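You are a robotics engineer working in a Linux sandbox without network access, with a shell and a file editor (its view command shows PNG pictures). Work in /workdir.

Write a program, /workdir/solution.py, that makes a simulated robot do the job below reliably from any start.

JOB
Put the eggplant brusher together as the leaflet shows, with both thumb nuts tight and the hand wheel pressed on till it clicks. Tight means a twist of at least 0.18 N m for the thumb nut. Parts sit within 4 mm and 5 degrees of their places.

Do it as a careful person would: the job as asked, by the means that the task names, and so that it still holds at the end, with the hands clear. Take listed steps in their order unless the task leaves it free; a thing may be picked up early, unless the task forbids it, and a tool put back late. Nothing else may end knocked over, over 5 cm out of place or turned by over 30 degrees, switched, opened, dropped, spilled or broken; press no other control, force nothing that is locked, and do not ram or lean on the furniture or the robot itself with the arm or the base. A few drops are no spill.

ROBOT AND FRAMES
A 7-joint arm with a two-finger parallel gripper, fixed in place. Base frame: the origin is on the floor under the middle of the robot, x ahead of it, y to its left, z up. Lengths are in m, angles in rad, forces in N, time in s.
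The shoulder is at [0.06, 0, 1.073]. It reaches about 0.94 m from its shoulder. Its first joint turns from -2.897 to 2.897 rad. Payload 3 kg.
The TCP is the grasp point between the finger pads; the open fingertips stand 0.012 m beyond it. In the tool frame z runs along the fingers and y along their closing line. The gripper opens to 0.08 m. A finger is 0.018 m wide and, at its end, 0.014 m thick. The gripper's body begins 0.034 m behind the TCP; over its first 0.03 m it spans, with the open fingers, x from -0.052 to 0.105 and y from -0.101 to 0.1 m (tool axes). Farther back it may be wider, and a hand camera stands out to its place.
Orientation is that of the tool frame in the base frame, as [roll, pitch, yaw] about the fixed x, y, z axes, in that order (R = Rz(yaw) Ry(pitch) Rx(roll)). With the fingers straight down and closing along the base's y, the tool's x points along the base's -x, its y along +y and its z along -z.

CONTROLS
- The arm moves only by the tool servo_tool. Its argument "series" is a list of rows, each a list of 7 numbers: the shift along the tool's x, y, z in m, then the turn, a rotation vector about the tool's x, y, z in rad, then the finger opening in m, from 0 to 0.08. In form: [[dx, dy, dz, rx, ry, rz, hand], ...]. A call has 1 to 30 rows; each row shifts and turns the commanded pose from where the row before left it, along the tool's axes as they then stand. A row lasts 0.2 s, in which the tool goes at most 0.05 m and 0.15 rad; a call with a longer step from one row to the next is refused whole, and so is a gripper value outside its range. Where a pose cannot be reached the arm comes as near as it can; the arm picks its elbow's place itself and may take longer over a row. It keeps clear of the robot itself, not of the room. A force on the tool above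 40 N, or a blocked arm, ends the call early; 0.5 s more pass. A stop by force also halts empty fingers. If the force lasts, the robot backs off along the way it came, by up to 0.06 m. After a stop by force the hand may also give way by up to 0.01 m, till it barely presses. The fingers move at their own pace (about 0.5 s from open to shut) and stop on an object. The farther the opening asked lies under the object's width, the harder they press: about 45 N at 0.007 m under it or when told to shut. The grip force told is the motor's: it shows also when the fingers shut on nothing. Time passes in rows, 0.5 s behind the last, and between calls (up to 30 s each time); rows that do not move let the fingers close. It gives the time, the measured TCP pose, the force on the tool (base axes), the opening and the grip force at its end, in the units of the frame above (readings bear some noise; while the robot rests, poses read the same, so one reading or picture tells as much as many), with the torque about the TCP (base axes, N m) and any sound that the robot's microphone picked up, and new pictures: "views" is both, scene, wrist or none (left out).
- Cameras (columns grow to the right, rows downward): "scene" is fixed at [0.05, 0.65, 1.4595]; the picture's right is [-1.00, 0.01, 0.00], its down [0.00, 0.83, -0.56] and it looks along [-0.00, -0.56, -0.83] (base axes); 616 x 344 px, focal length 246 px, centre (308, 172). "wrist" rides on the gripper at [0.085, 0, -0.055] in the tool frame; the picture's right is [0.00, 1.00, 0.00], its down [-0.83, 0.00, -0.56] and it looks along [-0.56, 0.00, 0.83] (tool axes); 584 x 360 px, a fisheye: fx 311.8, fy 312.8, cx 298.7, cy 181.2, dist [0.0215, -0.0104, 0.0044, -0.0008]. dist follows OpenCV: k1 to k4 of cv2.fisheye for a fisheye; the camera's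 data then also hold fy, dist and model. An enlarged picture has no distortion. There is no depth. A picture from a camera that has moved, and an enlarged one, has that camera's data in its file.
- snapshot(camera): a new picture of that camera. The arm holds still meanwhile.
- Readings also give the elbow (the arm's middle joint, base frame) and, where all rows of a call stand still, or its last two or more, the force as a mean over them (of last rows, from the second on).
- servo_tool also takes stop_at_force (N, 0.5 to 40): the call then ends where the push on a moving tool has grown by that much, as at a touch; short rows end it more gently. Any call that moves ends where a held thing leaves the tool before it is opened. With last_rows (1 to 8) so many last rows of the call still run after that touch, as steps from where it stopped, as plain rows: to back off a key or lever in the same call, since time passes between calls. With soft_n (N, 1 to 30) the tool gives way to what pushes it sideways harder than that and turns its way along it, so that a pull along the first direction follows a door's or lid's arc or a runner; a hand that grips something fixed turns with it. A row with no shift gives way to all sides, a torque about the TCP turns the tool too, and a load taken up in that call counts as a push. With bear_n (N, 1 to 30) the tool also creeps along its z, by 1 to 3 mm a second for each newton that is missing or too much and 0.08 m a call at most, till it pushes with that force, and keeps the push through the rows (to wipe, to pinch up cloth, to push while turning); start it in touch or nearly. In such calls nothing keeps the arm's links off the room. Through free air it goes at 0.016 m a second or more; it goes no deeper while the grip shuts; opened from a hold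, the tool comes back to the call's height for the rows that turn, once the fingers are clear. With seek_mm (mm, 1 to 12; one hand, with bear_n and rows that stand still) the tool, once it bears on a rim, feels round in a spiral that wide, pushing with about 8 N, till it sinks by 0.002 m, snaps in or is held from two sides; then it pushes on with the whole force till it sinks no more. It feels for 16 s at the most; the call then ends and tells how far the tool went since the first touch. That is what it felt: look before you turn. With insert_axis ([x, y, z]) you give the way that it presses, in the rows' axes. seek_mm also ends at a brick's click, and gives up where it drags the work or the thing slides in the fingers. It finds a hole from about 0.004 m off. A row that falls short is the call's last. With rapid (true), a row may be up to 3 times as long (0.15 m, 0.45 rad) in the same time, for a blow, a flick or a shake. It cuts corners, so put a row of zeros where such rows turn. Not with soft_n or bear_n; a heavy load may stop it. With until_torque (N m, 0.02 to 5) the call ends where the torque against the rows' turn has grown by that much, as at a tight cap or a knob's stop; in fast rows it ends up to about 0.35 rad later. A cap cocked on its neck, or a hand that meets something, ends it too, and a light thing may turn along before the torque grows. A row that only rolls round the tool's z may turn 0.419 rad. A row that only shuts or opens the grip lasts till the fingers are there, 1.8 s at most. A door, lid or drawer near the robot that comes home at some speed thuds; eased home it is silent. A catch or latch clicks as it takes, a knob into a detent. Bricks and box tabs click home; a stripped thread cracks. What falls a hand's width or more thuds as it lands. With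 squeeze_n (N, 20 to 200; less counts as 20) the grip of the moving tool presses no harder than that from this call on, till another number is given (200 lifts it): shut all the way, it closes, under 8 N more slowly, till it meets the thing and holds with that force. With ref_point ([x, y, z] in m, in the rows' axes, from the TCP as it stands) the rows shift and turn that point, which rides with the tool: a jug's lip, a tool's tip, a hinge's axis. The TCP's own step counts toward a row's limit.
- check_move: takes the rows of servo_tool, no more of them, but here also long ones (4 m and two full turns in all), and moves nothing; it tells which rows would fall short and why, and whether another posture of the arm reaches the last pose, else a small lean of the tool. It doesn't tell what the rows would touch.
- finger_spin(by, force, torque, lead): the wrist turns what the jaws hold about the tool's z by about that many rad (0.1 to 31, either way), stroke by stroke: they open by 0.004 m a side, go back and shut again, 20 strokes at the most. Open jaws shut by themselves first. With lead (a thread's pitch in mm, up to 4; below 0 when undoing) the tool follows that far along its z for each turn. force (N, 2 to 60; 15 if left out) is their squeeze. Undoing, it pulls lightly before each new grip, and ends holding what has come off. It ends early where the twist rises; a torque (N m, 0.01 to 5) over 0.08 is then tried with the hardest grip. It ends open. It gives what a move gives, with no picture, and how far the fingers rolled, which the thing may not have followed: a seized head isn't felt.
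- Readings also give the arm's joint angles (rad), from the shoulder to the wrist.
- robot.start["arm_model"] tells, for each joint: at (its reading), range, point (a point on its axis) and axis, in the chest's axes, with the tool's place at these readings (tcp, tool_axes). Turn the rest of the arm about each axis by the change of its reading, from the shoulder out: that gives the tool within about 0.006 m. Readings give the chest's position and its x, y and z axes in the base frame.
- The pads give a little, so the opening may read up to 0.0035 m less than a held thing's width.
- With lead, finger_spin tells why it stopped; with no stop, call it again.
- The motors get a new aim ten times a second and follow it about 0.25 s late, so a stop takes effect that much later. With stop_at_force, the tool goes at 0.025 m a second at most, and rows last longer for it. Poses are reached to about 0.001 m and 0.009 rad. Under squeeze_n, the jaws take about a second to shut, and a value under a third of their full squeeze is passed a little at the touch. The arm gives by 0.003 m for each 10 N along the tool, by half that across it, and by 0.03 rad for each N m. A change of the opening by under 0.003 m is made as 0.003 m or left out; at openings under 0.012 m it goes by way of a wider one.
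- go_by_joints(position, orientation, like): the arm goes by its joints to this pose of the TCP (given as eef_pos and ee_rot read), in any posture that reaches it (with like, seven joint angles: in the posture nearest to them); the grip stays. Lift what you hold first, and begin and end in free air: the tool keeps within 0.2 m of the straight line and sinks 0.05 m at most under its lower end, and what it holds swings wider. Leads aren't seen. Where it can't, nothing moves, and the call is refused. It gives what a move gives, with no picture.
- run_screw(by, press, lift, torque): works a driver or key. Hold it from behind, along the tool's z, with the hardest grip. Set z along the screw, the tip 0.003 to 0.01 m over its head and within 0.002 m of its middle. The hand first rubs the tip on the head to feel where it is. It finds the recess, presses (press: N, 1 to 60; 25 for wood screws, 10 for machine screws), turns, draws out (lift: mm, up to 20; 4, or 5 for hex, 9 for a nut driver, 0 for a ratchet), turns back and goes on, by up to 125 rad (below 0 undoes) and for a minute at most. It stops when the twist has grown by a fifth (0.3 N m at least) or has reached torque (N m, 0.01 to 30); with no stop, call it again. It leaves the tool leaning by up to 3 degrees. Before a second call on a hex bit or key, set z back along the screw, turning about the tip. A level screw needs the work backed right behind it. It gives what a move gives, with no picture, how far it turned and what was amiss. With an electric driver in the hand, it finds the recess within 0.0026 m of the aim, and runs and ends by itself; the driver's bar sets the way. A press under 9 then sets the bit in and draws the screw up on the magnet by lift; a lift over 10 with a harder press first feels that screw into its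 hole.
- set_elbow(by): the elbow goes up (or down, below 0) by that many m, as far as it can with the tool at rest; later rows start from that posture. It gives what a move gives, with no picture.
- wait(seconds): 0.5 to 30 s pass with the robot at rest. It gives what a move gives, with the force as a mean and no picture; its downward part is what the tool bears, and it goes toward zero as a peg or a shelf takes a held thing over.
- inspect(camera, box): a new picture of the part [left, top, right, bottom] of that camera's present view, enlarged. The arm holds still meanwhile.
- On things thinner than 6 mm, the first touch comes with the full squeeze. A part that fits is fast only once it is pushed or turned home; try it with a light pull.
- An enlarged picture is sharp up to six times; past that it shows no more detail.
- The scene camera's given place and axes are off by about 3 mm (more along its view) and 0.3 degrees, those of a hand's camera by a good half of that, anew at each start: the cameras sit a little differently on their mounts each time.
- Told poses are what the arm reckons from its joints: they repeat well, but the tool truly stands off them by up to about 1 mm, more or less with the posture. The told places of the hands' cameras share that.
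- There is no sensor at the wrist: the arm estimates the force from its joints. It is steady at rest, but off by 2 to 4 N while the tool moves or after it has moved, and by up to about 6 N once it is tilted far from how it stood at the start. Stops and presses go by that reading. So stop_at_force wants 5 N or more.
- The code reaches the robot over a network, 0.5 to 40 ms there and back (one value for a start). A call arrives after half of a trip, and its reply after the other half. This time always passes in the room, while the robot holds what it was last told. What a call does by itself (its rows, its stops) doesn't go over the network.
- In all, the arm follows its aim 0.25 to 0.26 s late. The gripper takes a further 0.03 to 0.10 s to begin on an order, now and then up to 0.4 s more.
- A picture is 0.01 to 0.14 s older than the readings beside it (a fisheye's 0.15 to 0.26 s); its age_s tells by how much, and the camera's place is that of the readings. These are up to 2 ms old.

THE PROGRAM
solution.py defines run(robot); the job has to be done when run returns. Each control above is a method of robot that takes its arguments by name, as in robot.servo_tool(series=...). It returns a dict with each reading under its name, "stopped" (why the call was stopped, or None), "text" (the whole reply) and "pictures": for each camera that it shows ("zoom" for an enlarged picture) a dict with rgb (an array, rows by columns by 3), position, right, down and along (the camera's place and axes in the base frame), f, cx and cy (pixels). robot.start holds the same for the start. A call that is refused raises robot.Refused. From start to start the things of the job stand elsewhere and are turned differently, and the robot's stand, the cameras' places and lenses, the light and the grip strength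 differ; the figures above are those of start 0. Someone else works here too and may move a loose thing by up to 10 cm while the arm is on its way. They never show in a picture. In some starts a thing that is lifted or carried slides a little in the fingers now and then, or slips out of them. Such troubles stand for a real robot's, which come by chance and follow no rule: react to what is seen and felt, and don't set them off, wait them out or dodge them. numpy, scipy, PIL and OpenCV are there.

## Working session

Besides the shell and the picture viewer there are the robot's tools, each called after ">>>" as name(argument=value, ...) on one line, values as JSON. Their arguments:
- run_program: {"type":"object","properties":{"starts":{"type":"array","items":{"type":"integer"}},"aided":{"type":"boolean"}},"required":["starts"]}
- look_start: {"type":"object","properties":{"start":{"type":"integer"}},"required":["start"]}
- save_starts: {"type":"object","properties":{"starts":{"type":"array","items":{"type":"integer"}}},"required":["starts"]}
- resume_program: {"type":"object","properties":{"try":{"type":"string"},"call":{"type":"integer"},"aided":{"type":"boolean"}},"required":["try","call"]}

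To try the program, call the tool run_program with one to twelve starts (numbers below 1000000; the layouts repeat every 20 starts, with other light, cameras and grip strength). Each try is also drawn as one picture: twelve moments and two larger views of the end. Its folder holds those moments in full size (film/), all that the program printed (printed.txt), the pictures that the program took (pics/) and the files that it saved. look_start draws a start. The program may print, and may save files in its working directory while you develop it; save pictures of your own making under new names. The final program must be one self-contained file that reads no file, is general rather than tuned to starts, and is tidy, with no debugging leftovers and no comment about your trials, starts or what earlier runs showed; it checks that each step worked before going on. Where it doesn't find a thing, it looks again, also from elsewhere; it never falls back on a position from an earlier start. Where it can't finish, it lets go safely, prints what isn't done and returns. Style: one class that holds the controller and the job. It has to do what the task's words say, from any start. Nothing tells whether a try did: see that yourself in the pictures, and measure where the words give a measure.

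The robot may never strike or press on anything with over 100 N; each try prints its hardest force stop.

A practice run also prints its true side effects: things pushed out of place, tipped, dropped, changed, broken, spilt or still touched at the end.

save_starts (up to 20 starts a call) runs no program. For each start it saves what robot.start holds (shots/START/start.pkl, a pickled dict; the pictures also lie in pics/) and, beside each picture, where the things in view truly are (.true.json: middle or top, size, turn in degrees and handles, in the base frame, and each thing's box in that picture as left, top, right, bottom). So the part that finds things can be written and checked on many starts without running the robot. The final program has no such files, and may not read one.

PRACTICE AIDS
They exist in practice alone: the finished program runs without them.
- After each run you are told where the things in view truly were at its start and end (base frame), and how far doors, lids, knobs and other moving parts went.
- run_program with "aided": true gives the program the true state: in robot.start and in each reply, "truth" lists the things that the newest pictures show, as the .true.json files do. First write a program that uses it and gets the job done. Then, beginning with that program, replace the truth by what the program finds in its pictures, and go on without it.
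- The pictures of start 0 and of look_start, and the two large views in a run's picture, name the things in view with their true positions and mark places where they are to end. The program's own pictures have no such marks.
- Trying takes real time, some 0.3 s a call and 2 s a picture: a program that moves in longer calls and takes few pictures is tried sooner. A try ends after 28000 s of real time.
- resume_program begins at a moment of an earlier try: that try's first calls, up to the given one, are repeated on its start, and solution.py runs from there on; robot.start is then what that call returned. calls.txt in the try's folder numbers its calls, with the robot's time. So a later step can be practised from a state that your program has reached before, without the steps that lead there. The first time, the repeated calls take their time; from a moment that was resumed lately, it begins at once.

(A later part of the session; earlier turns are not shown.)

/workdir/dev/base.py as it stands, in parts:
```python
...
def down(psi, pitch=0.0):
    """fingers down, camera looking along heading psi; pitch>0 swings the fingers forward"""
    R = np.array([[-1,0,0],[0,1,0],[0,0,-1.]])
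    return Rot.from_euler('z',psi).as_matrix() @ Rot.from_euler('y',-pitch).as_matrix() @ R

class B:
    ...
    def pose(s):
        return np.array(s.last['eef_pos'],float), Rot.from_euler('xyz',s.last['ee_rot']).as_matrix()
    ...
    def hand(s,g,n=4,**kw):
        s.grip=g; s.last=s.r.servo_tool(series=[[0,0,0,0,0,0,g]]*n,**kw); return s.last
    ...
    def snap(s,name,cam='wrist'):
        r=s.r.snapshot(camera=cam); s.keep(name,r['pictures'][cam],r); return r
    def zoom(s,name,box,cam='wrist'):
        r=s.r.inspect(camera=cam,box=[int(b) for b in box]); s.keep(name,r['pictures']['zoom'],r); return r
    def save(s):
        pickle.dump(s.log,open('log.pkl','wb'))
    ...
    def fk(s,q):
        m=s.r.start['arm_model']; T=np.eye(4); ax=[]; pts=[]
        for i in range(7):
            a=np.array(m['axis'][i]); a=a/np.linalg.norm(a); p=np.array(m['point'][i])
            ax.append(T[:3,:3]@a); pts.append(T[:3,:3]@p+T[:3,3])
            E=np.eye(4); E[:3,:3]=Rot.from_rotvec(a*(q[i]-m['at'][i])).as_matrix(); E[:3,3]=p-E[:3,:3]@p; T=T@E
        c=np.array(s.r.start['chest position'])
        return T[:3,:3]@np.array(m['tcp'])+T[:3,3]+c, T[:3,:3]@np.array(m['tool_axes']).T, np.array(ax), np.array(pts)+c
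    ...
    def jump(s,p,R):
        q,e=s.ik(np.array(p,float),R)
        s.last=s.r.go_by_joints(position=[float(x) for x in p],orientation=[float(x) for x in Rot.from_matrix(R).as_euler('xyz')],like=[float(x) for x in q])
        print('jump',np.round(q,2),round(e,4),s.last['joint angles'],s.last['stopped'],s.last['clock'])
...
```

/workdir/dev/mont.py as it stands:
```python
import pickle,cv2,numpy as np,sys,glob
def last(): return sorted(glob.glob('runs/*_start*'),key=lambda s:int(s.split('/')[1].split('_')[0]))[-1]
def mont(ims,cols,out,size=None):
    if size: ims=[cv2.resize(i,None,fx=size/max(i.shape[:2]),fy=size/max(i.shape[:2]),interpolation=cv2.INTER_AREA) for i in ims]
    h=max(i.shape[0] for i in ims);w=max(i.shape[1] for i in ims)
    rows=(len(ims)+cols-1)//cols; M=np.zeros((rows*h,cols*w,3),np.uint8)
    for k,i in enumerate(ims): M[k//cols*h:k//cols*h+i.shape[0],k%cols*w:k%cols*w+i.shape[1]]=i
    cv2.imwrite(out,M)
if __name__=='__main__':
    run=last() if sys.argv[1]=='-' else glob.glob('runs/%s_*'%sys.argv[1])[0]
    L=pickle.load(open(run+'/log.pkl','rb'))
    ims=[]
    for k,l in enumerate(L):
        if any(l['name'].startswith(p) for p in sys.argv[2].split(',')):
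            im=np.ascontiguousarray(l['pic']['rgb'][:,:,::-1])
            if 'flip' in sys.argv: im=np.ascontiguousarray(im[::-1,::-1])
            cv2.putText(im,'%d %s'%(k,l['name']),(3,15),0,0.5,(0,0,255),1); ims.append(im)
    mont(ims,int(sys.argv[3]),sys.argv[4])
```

View /workdir/v/a.png

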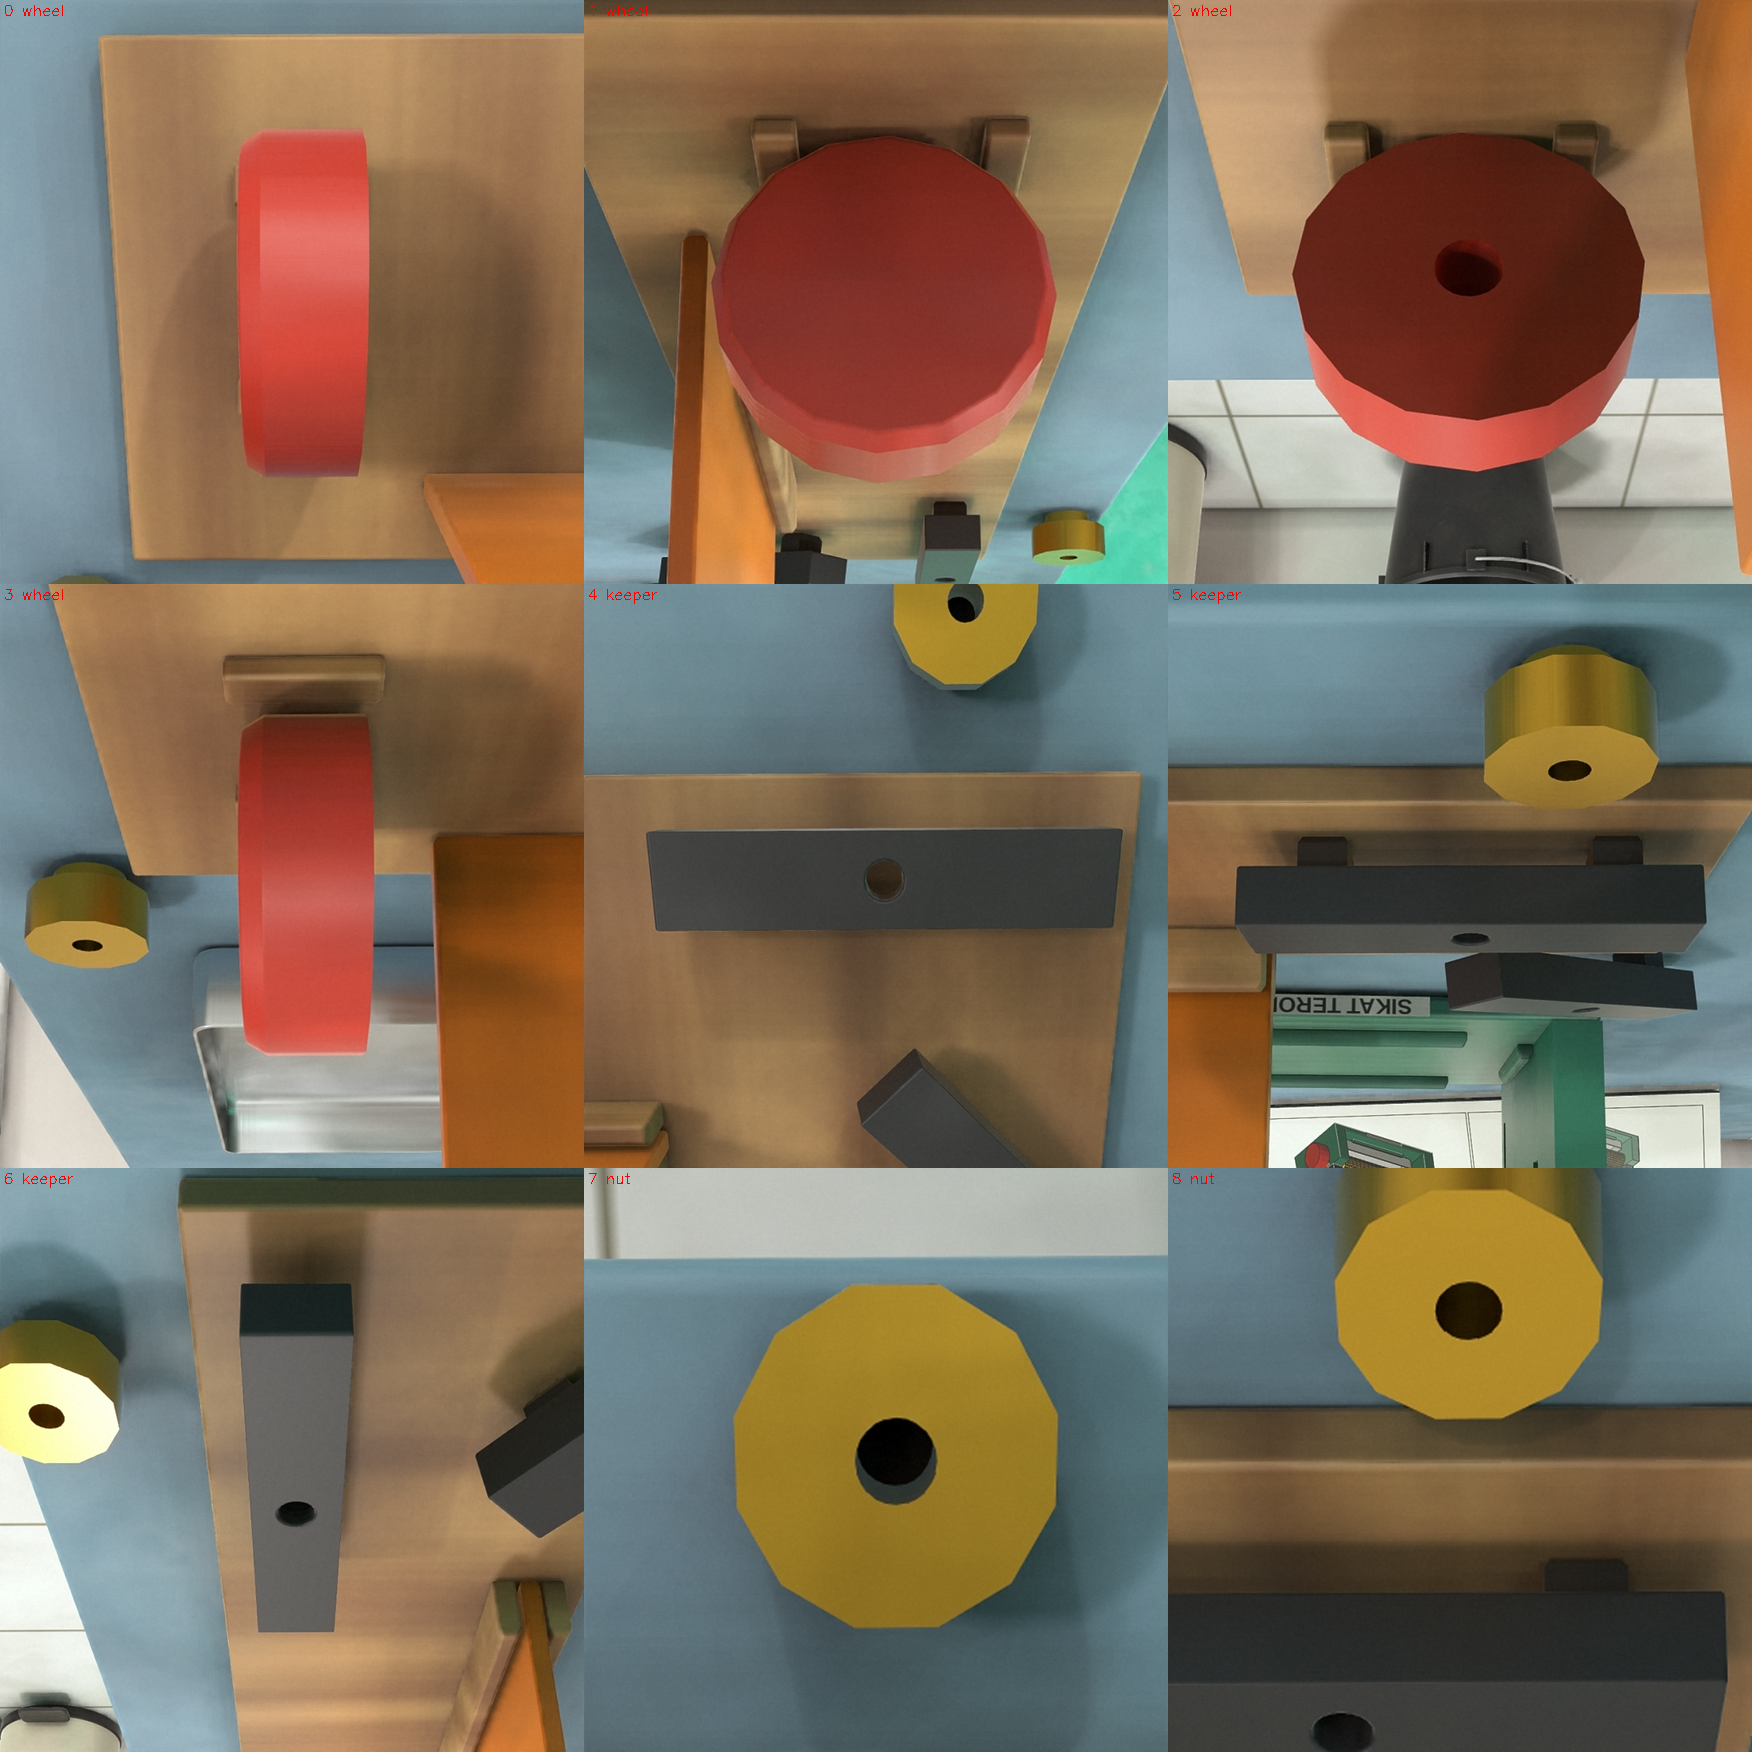

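View /workdir/v/b.png

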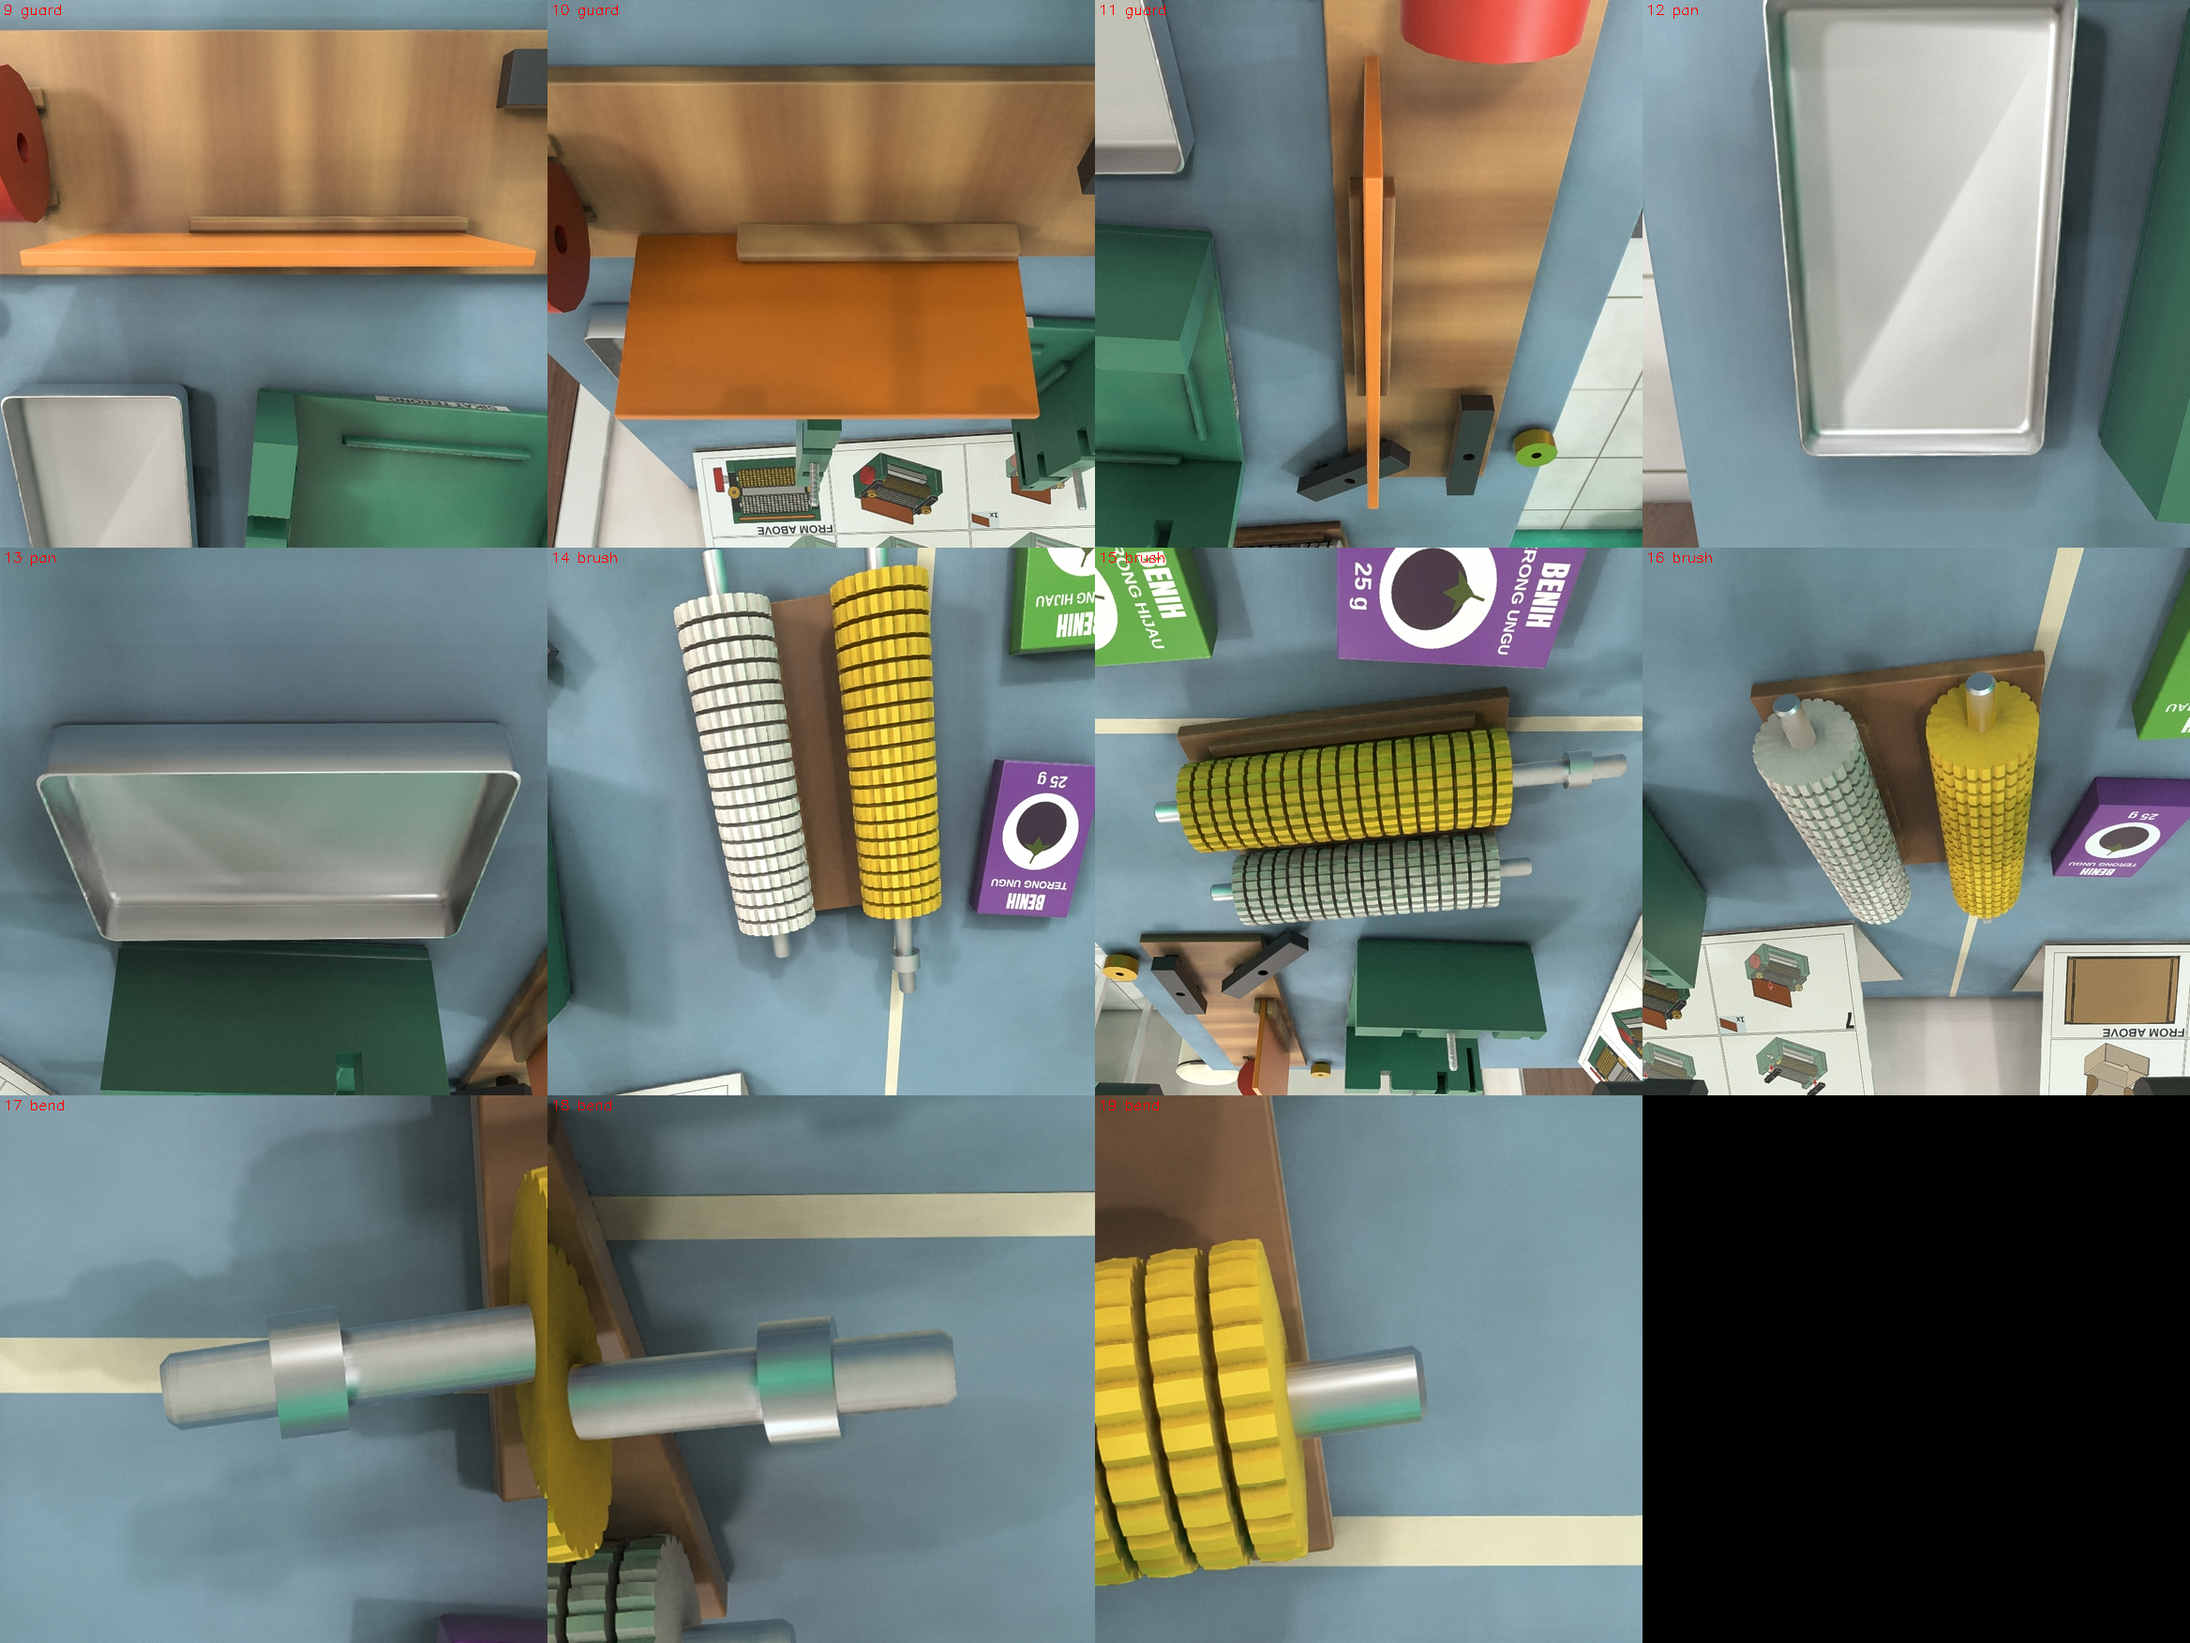

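```bash
cd /workdir; cat > dev/geo.py <<'E'
import numpy as np,cv2,pickle,glob
from scipy.spatial.transform import Rotation as Rot
def load(n): return pickle.load(open(glob.glob('/workdir/runs/%03d_*'%n)[0]+'/log.pkl','rb'))
def ax(p): return np.array([p['right'],p['down'],p['along']]).T
def proj(p,X):
    v=(np.asarray(X)-p['position'])@ax(p)
    return np.stack([p['cx']+p['f']*v[...,0]/v[...,2],p['cy']+p['f']*v[...,1]/v[...,2]],-1)
def ray(p,u):
    d=ax(p)@np.array([(u[0]-p['cx'])/p['f'],(u[1]-p['cy'])/p['f'],1]); return d/np.linalg.norm(d)
def tri(obs):
    A=np.zeros((3,3));b=np.zeros(3)
    for p,u in obs:
        d=ray(p,u);M=np.eye(3)-np.outer(d,d);A+=M;b+=M@p['position']
    X=np.linalg.solve(A,b); return X,[np.round(proj(p,X)-u,1) for p,u in obs]
def onz(p,u,z):
    d=ray(p,u); return p['position']+d*(z-p['position'][2])/d[2]
def Rz(a): return Rot.from_euler('z',a,degrees=True).as_matrix()
def rect(p,o,ex,ey,xr,yr,res,grid=10):
    xs=np.arange(xr[0],xr[1],res);ys=np.arange(yr[1],yr[0],-res)
    X=np.array(o)+(xs[None,:,None]*np.array(ex)+ys[:,None,None]*np.array(ey))/1000
    u=proj(p,X).astype(np.float32)-0.5
    im=cv2.remap(np.ascontiguousarray(p['rgb'][:,:,::-1]),u[...,0],u[...,1],cv2.INTER_CUBIC)
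    o=im.copy()
    for x in range(int(np.ceil(xr[0]/grid))*grid,int(xr[1])+1,grid):
        c=int(round((x-xr[0])/res));cv2.line(o,(c,0),(c,im.shape[0]),(0,0,255),1);cv2.putText(im,str(x),(c+2,12),0,0.4,(0,255,255),1)
    for y in range(int(np.ceil(yr[0]/grid))*grid,int(yr[1])+1,grid):
        c=int(round((yr[1]-y)/res));cv2.line(o,(0,c),(im.shape[1],c),(0,0,255),1);cv2.putText(im,str(y),(2,c-2),0,0.4,(0,255,255),1)
    return cv2.addWeighted(im,0.75,o,0.25,0)
E
cat > dev/m1.py <<'E'
from geo import *
L=load(5);P={k:L[k]['pic'] for k in range(7,13)}
o=np.array([0.667,-0.16,0.74]);R=Rz(-95)
def T(name,*obs):
    X,r=tri([(P[k],np.array([u-584*((k-7)%3),v-584*((k-7)//3)])) for k,u,v in obs]); print(name,np.round((X-o)@R*1000,1),r)
T('corner +x -y outer',(7,68,41),(8,645,176),(9,1682,148),(11,1048,1041))
T('corner +x -y inner',(7,113,43),(8,697,178),(9,1664,196),(11,1008,1040))
T('corner -x -y outer',(7,550,94),(8,1137,218),(9,1566,481),(11,690,1022))
T('corner -x +y outer',(7,480,429),(8,1036,451),(9,1326,466),(11,646,766))
T('corner +x +y outer',(7,79,394),(8,693,432),(9,1291,110),(11,1136,809))
T('stud +x',(7,73,233),(8,678,363),(9,1490,187),(11,1075,982))
T('stud -x',(7,511,276),(8,1074,391),(9,1449,502),(11,680,955))
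T('base inner +x -y',(7,150,93),(8,726,124))
T('rib',(7,207,147),(8,788,177),(11,954,937))
E
python3 dev/m1.py
```

```text
corner +x -y outer [ 98.4 -71.5  74.2] [array([-4.7,  4.7]), array([-8. ,  0.1]), array([-0.7, -3.2]), array([-10.5,   1.1])]
corner +x -y inner [ 78.8 -72.6  73.4] [array([0.7, 5.5]), array([-7.7, -1.2]), array([1.2, 0.5]), array([-4.6,  0.3])]
corner -x -y outer [-97.8 -72.6  74.2] [array([-0.3,  1.5]), array([ 0. , -1.9]), array([-0.6,  0.8]), array([0.6, 0.4])]
corner -x +y outer [-97.3  69.6  73.1] [array([-2.8,  1.8]), array([ 0.1, -0.1]), array([ 1.4, -0.7]), array([-3.5,  1. ])]
corner +x +y outer [97.3 70.  73.6] [array([-0.7,  1.8]), array([-1.3, -1.3]), array([-2.4, -0.4]), array([-3.5,  2.1])]
stud +x [ 88.4  -1.5 100.4] [array([-1.1,  2.2]), array([-2.5,  0.1]), array([-0.5, -1.8]), array([-4.8,  1. ])]
stud -x [-88.2  -1.9 100.7] [array([0. , 1.7]), array([-2.1, -1. ]), array([-0., -1.]), array([-2.6,  2.3])]
base inner +x -y [ 77.3 -71.6  12.1] [array([1.9, 0.3]), array([-2.1,  0. ])]
rib [ 49.7 -49.7  11. ] [array([-1.3,  2.1]), array([-2.4, -1. ]), array([-2.9,  0.7])]
```

```bash
cd /workdir; cat > dev/e1.py <<'E'
def run(robot):
    b=B(robot); D=np.radians
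    sc=robot.start['pictures']['scene']
    c=np.array(sc['position']); M=np.array([sc['right'],sc['down'],sc['along']]).T
    def shot(name,p,R,g):
        b.jump(p,R); b.hand(g,5)
        X=b.pose()[0]-b.pose()[1][:,2]*0.09
        v=(X-c)@M; u=np.array([sc['cx'],sc['cy']])+sc['f']*v[:2]/v[2]; h=0.15/v[2]*sc['f']
        b.zoom(name,[max(0,u[0]-h),max(0,u[1]-h),min(616,u[0]+h),min(344,u[1]+h)],'scene')
    p=np.array([0.55,0.10,1.12])
    d=p+[0,0,0.06]-c; az=np.arctan2(d[1],d[0]); el=np.arctan2(-d[2],np.hypot(d[0],d[1])); print(az,el)
    T=Rot.from_rotvec(np.array([-np.sin(az),np.cos(az),0])*el).as_matrix()
    for k,(a,g) in enumerate([(0,0.08),(90,0.08),(180,0.08),(0,0.0),(0,0.03),(90,0.0)]):
        try: shot('hand',p,T@down(az+D(a)),g)
        except robot.Refused as e: print(e)
    for g in (0.08,0.04,0.005):
        b.hand(g,5); b.snap('w')
    b.save()
E
cat dev/base.py dev/e1.py > solution.py
```

```text
(no output)
```

>>> run_program(starts=[18], aided=true)

```text
start 18: the program ran to its end; ended at 32 s after 24 calls; force stops 0; side effects: none; picture: runs/007_start18/film.png
truly, at the start (base frame, m): brusher frame middle [0.623, 0.267, 0.791], turned -46.0 degrees; dirt pan middle [0.781, 0.151, 0.751], turned 147.0 degrees; drive brush middle [0.424, 0.405, 0.769], turned -40.0 degrees; short brush middle [0.466, 0.349, 0.769], turned -40.0 degrees; bearing keeper middle [0.623, 0.109, 0.75], turned 57.0 degrees; bearing keeper middle [0.519, -0.01, 0.75], turned -136.0 degrees; splash guard middle [0.57, 0.089, 0.79], turned -45.0 degrees; thumb nut middle [0.404, 0.108, 0.748], turned 24.0 degrees; thumb nut middle [0.352, 0.242, 0.748], turned 60.0 degrees; hand wheel middle [0.622, -0.012, 0.775], turned -135.0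 degrees; fittings board middle [0.532, 0.083, 0.752], turned -45.0 degrees
truly, at the end (base frame, m): brusher frame middle [0.623, 0.267, 0.791], turned -46.0 degrees; dirt pan middle [0.781, 0.151, 0.751], turned 147.0 degrees; drive brush middle [0.424, 0.405, 0.769], turned -40.0 degrees; short brush middle [0.466, 0.349, 0.769], turned -40.0 degrees; bearing keeper middle [0.623, 0.109, 0.75], turned 57.0 degrees; bearing keeper middle [0.519, -0.01, 0.75], turned -136.0 degrees; splash guard middle [0.57, 0.089, 0.79], turned -45.0 degrees; thumb nut middle [0.404, 0.108, 0.748], turned 24.0 degrees; thumb nut middle [0.352, 0.242, 0.748], turned 60.0 degrees; hand wheel middle [0.622, -0.012, 0.775], turned -135.0 degrees; fittings board middle [0.532, 0.083, 0.752], turned -45.0 degrees
-1.0303768265243125 0.1841979501576958
jump [ 0.14 -0.13  0.    2.09  0.18  1.27  1.11] 0.0 [0.113, -0.134, 0.028, 2.086, 0.176, 1.269, 1.108] None 2.7
jump [ 0.14 -0.14  0.    2.09  0.18  1.27 -0.46] 0.0 [0.192, -0.136, -0.047, 2.089, 0.171, 1.265, -0.457] None 7.0
jump [ 0.14 -0.14  0.    2.09  0.18  1.27 -2.03] 0.0 [0.171, -0.138, -0.028, 2.091, 0.175, 1.258, -2.03] None 11.4
jump [ 0.14 -0.13  0.    2.09  0.18  1.27  1.11] 0.0 [0.117, -0.134, 0.023, 2.087, 0.182, 1.265, 1.112] None 17.8
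jump [ 0.14 -0.13  0.    2.09  0.18  1.27  1.11] 0.0 [0.117, -0.134, 0.021, 2.087, 0.182, 1.265, 1.112] None 20.9
jump [ 0.14 -0.14  0.    2.09  0.18  1.27 -0.46] 0.0 [0.195, -0.136, -0.052, 2.089, 0.171, 1.262, -0.456] None 25.4
```

```bash
cd /workdir; cat > dev/m2.py <<'E'
from geo import *
from mont import mont
L=load(7); ims=[]
for k,l in enumerate(L):
    if l['name']!='hand': continue
    R=Rot.from_euler('xyz',l['rot']).as_matrix(); p=np.array(l['pos'])
    d=(p-l['pic']['position'])@R; print(np.round(d,3))
    ex=R[:,1] if abs(d[0])>abs(d[1]) else R[:,0]
    ims.append(rect(l['pic'],p,ex,-R[:,2],(-130,130),(-30,230),0.4,20))
mont(ims,3,'v/a.png')
E
python3 dev/m2.py
```

```text
[-0.663 -0.002  0.061]
[-0.    -0.663  0.058]
[0.663 0.    0.06 ]
[-0.664  0.003  0.059]
[-0.664  0.003  0.059]
[-0.    -0.663  0.06 ]
```

View /workdir/v/a.png

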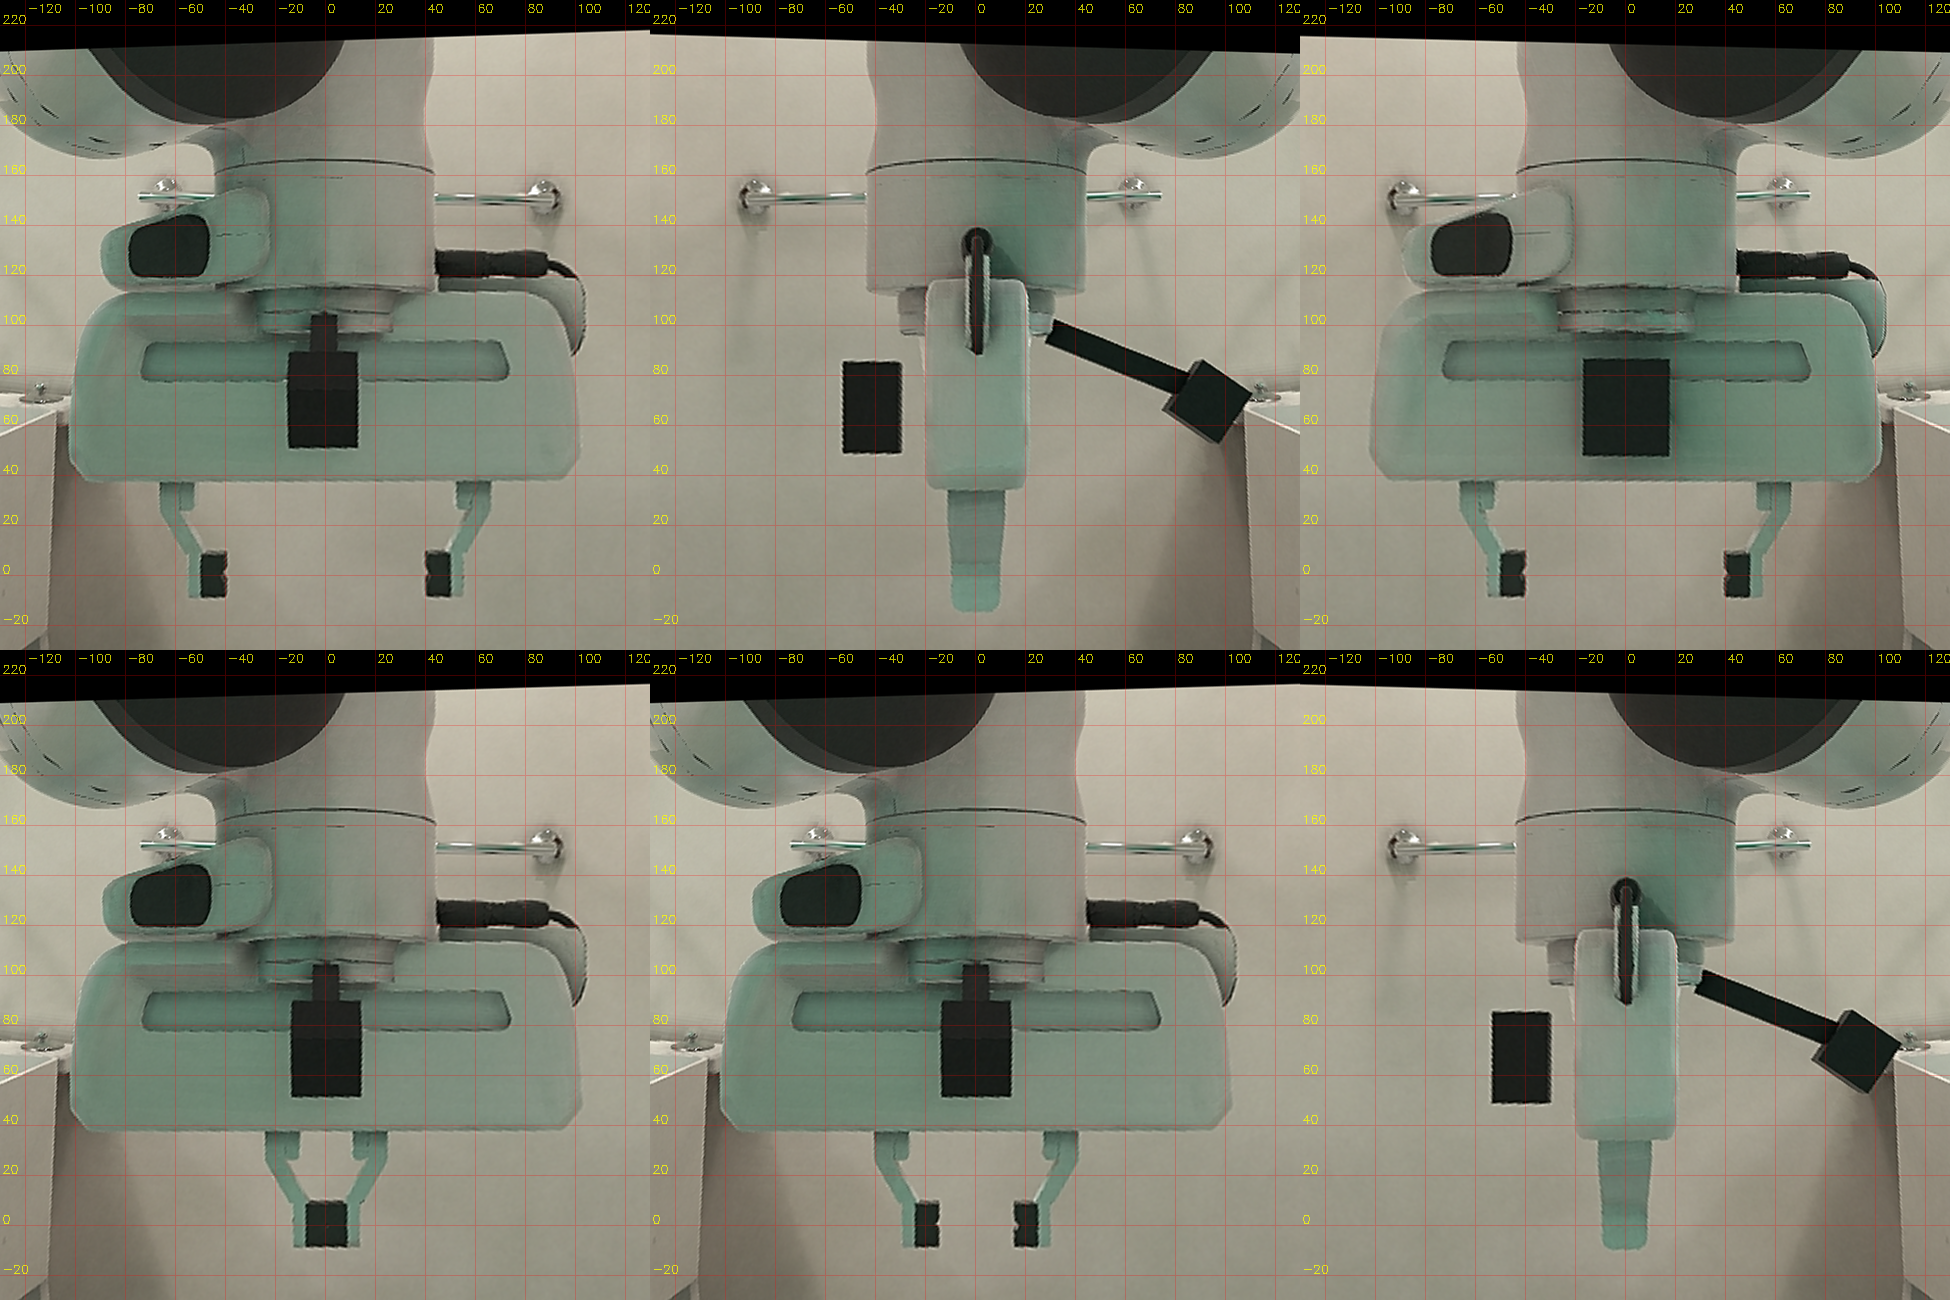

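```bash
cd /workdir; cat > dev/e1.py <<'E'
def run(robot):
    b=B(robot); D=np.radians
    sc=robot.start['pictures']['scene']; print(sc['position'])
    b.jump([0.5,-0.1,1.15],down(D(100),D(70)))
    b.hand(0.08); b.snap('w')
    b.jump([0.5,-0.1,1.15],down(D(130),D(65)))
    b.hand(0.08); b.snap('w')
    b.jump([0.55,0.15,1.2],down(D(45),D(-25)))
    b.hand(0.08); b.snap('w')
    for box in ([0,0,584,360],[0,0,300,300],[142,0,442,300]):
        r=b.zoom('w',box); print(r['text'],{k:(v if k!='rgb' else v.shape) for k,v in r['pictures']['zoom'].items()})
    print(robot.check_move(series=[[0,0,0,0,0,0,0.08],[0,0.5,0.0,0,0,0,0.08]]))
    b.save()
E
cat dev/base.py dev/e1.py > solution.py
```

```text
(no output)
```

>>> run_program(starts=[12], aided=true)

```text
start 12: the program ran to its end; ended at 13 s after 13 calls; force stops 0; side effects: none; picture: runs/008_start12/film.png
truly, at the start (base frame, m): brusher frame middle [0.709, 0.395, 0.791], turned -43.0 degrees; dirt pan middle [0.835, 0.253, 0.751], turned 45.0 degrees; drive brush middle [0.481, 0.563, 0.769], turned -57.0 degrees; short brush middle [0.505, 0.498, 0.769], turned -57.0 degrees; bearing keeper middle [0.529, 0.25, 0.758], turned 22.0 degrees; bearing keeper middle [0.416, 0.371, 0.75], turned -85.0 degrees; splash guard middle [0.639, 0.212, 0.79], turned -42.0 degrees; thumb nut middle [0.498, 0.345, 0.752], turned -133.0 degrees; thumb nut middle [0.693, 0.235, 0.748], turned -116.0 degrees; hand wheel middle [0.696, 0.114, 0.775], turned -132.0 degrees
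truly, at the end (base frame, m): brusher frame middle [0.709, 0.395, 0.791], turned -43.0 degrees; dirt pan middle [0.835, 0.253, 0.751], turned 45.0 degrees; drive brush middle [0.481, 0.563, 0.769], turned -57.0 degrees; short brush middle [0.505, 0.498, 0.769], turned -57.0 degrees; bearing keeper middle [0.529, 0.25, 0.758], turned 22.0 degrees; bearing keeper middle [0.416, 0.371, 0.75], turned -85.0 degrees; splash guard middle [0.639, 0.212, 0.79], turned -42.0 degrees; thumb nut middle [0.498, 0.345, 0.752], turned -133.0 degrees; thumb nut middle [0.693, 0.235, 0.748], turned -116.0 degrees; hand wheel middle [0.696, 0.114, 0.775], turned -132.0 degrees
 [0.237, 0.122, 0.147, 1.548, -0.192, 1.874, -0.421] None 11.5
0.58 times; it has an f, cx and cy of its own {'position': array([0.5125, 0.1115, 1.2863]), 'right': array([-0.7076,  0.7066,  0.001 ]), 'down': array([0.6975, 0.6984, 0.1607]), 'along': array([ 0.1128,  0.1144, -0.987 ]), 'f': 181.8, 'cx': 306.0, 'cy': 293.6, 'age_s': 0.245, 'rgb': (584, 584, 3)}
1.11 times; it has an f, cx and cy of its own {'position': array([0.5125, 0.1115, 1.2863]), 'right': array([-0.7076,  0.7066,  0.001 ]), 'down': array([0.6976, 0.6984, 0.1607]), 'along': array([ 0.1128,  0.1144, -0.987 ]), 'f': 345.7, 'cx': 582.3, 'cy': 365.2, 'age_s': 0.232, 'rgb': (584, 584, 3)}
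1.58 times; it has an f, cx and cy of its own {'position': array([0.5125, 0.1114, 1.2863]), 'right': array([-0.7076,  0.7066,  0.001 ]), 'down': array([0.6975, 0.6984, 0.1607]), 'along': array([ 0.1128,  0.1144, -0.987 ]), 'f': 494.2, 'cx': 307.4, 'cy': 361.3, 'age_s': 0.239, 'rgb': (584, 584, 3)}
{'stopped': None, 'text': 'every row is in reach', 'every row is in reach': '', 'truth': [{'name': 'brusher frame', 'centre': [0.709, 0.395, 0.791], 'size': [0.192, 0.14, 0.102], 'yaw': -43.0, 'tilt': 0, 'foot_top_z': [0.74, 0.842]}, {'name': 'dirt pan', 'centre': [0.835, 0.253, 0.751], 'size': [0.141, 0.089, 0.022], 'yaw': 45.0, 'tilt': 0, 'foot_top_z': [0.74, 0.762]}, {'name': 'drive brush', 'centre': [0.481, 0.563, 0.769], 'size': [0.042, 0.042, 0.214], 'yaw': -57.0, 'tilt': 90, 'foot_top_z': [0.747, 0.791]}, {'name': 'short brush', 'centre': [0.505, 0.498, 0.769], 'size': [0.042, 0.042, 0.183], 'yaw': -57.0, 'tilt': 90, 'foot_top_z': [0.747, 0.791]}, {'name': 'bearing keeper', 'centre': [0.529, 0.25, 0.758], 'size': [0.018, 0.09, 0.02], 'yaw': 22.0, 'tilt': 0, 'foot_top_z': [0.748, 0.768]}, {'name': 'bearing keeper', 'centre': [0.416, 0.371, 0.75], 'size': [0.018, 0.09, 0.02], 'yaw': -85.0, 'tilt': 0, 'foot_top_z': [0.74, 0.76]}, {'name': 'splash guard', 'centre': [0.639, 0.212, 0.79], 'size': [0.166, 0.005, 0.085], 'yaw': -42.0, 'tilt': 0, 'foot_top_z': [0.748, 0.833]}, {'name': 'thumb nut', 'centre': [0.498, 0.345, 0.752], 'size': [0.027, 0.027, 0.016], 'yaw': -133.0, 'tilt': 50, 'foot_top_z': [0.736, 0.768]}, {'name': 'thumb nut', 'centre': [0.693, 0.235, 0.748], 'size': [0.027, 0.027, 0.016], 'yaw': -116.0, 'tilt': 0, 'foot_top_z': [0.74, 0.756]}, {'name': 'hand wheel', 'centre': [0.696, 0.114, 0.775], 'size': [0.054, 0.054, 0.019], 'yaw': -132.0, 'tilt': 90, 'foot_top_z':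 [0.747, 0.803]}], 'pictures': {}}
```

```bash
cd /workdir; python3 dev/mont.py - w 3 v/a.png
```

```text
(no output)
```

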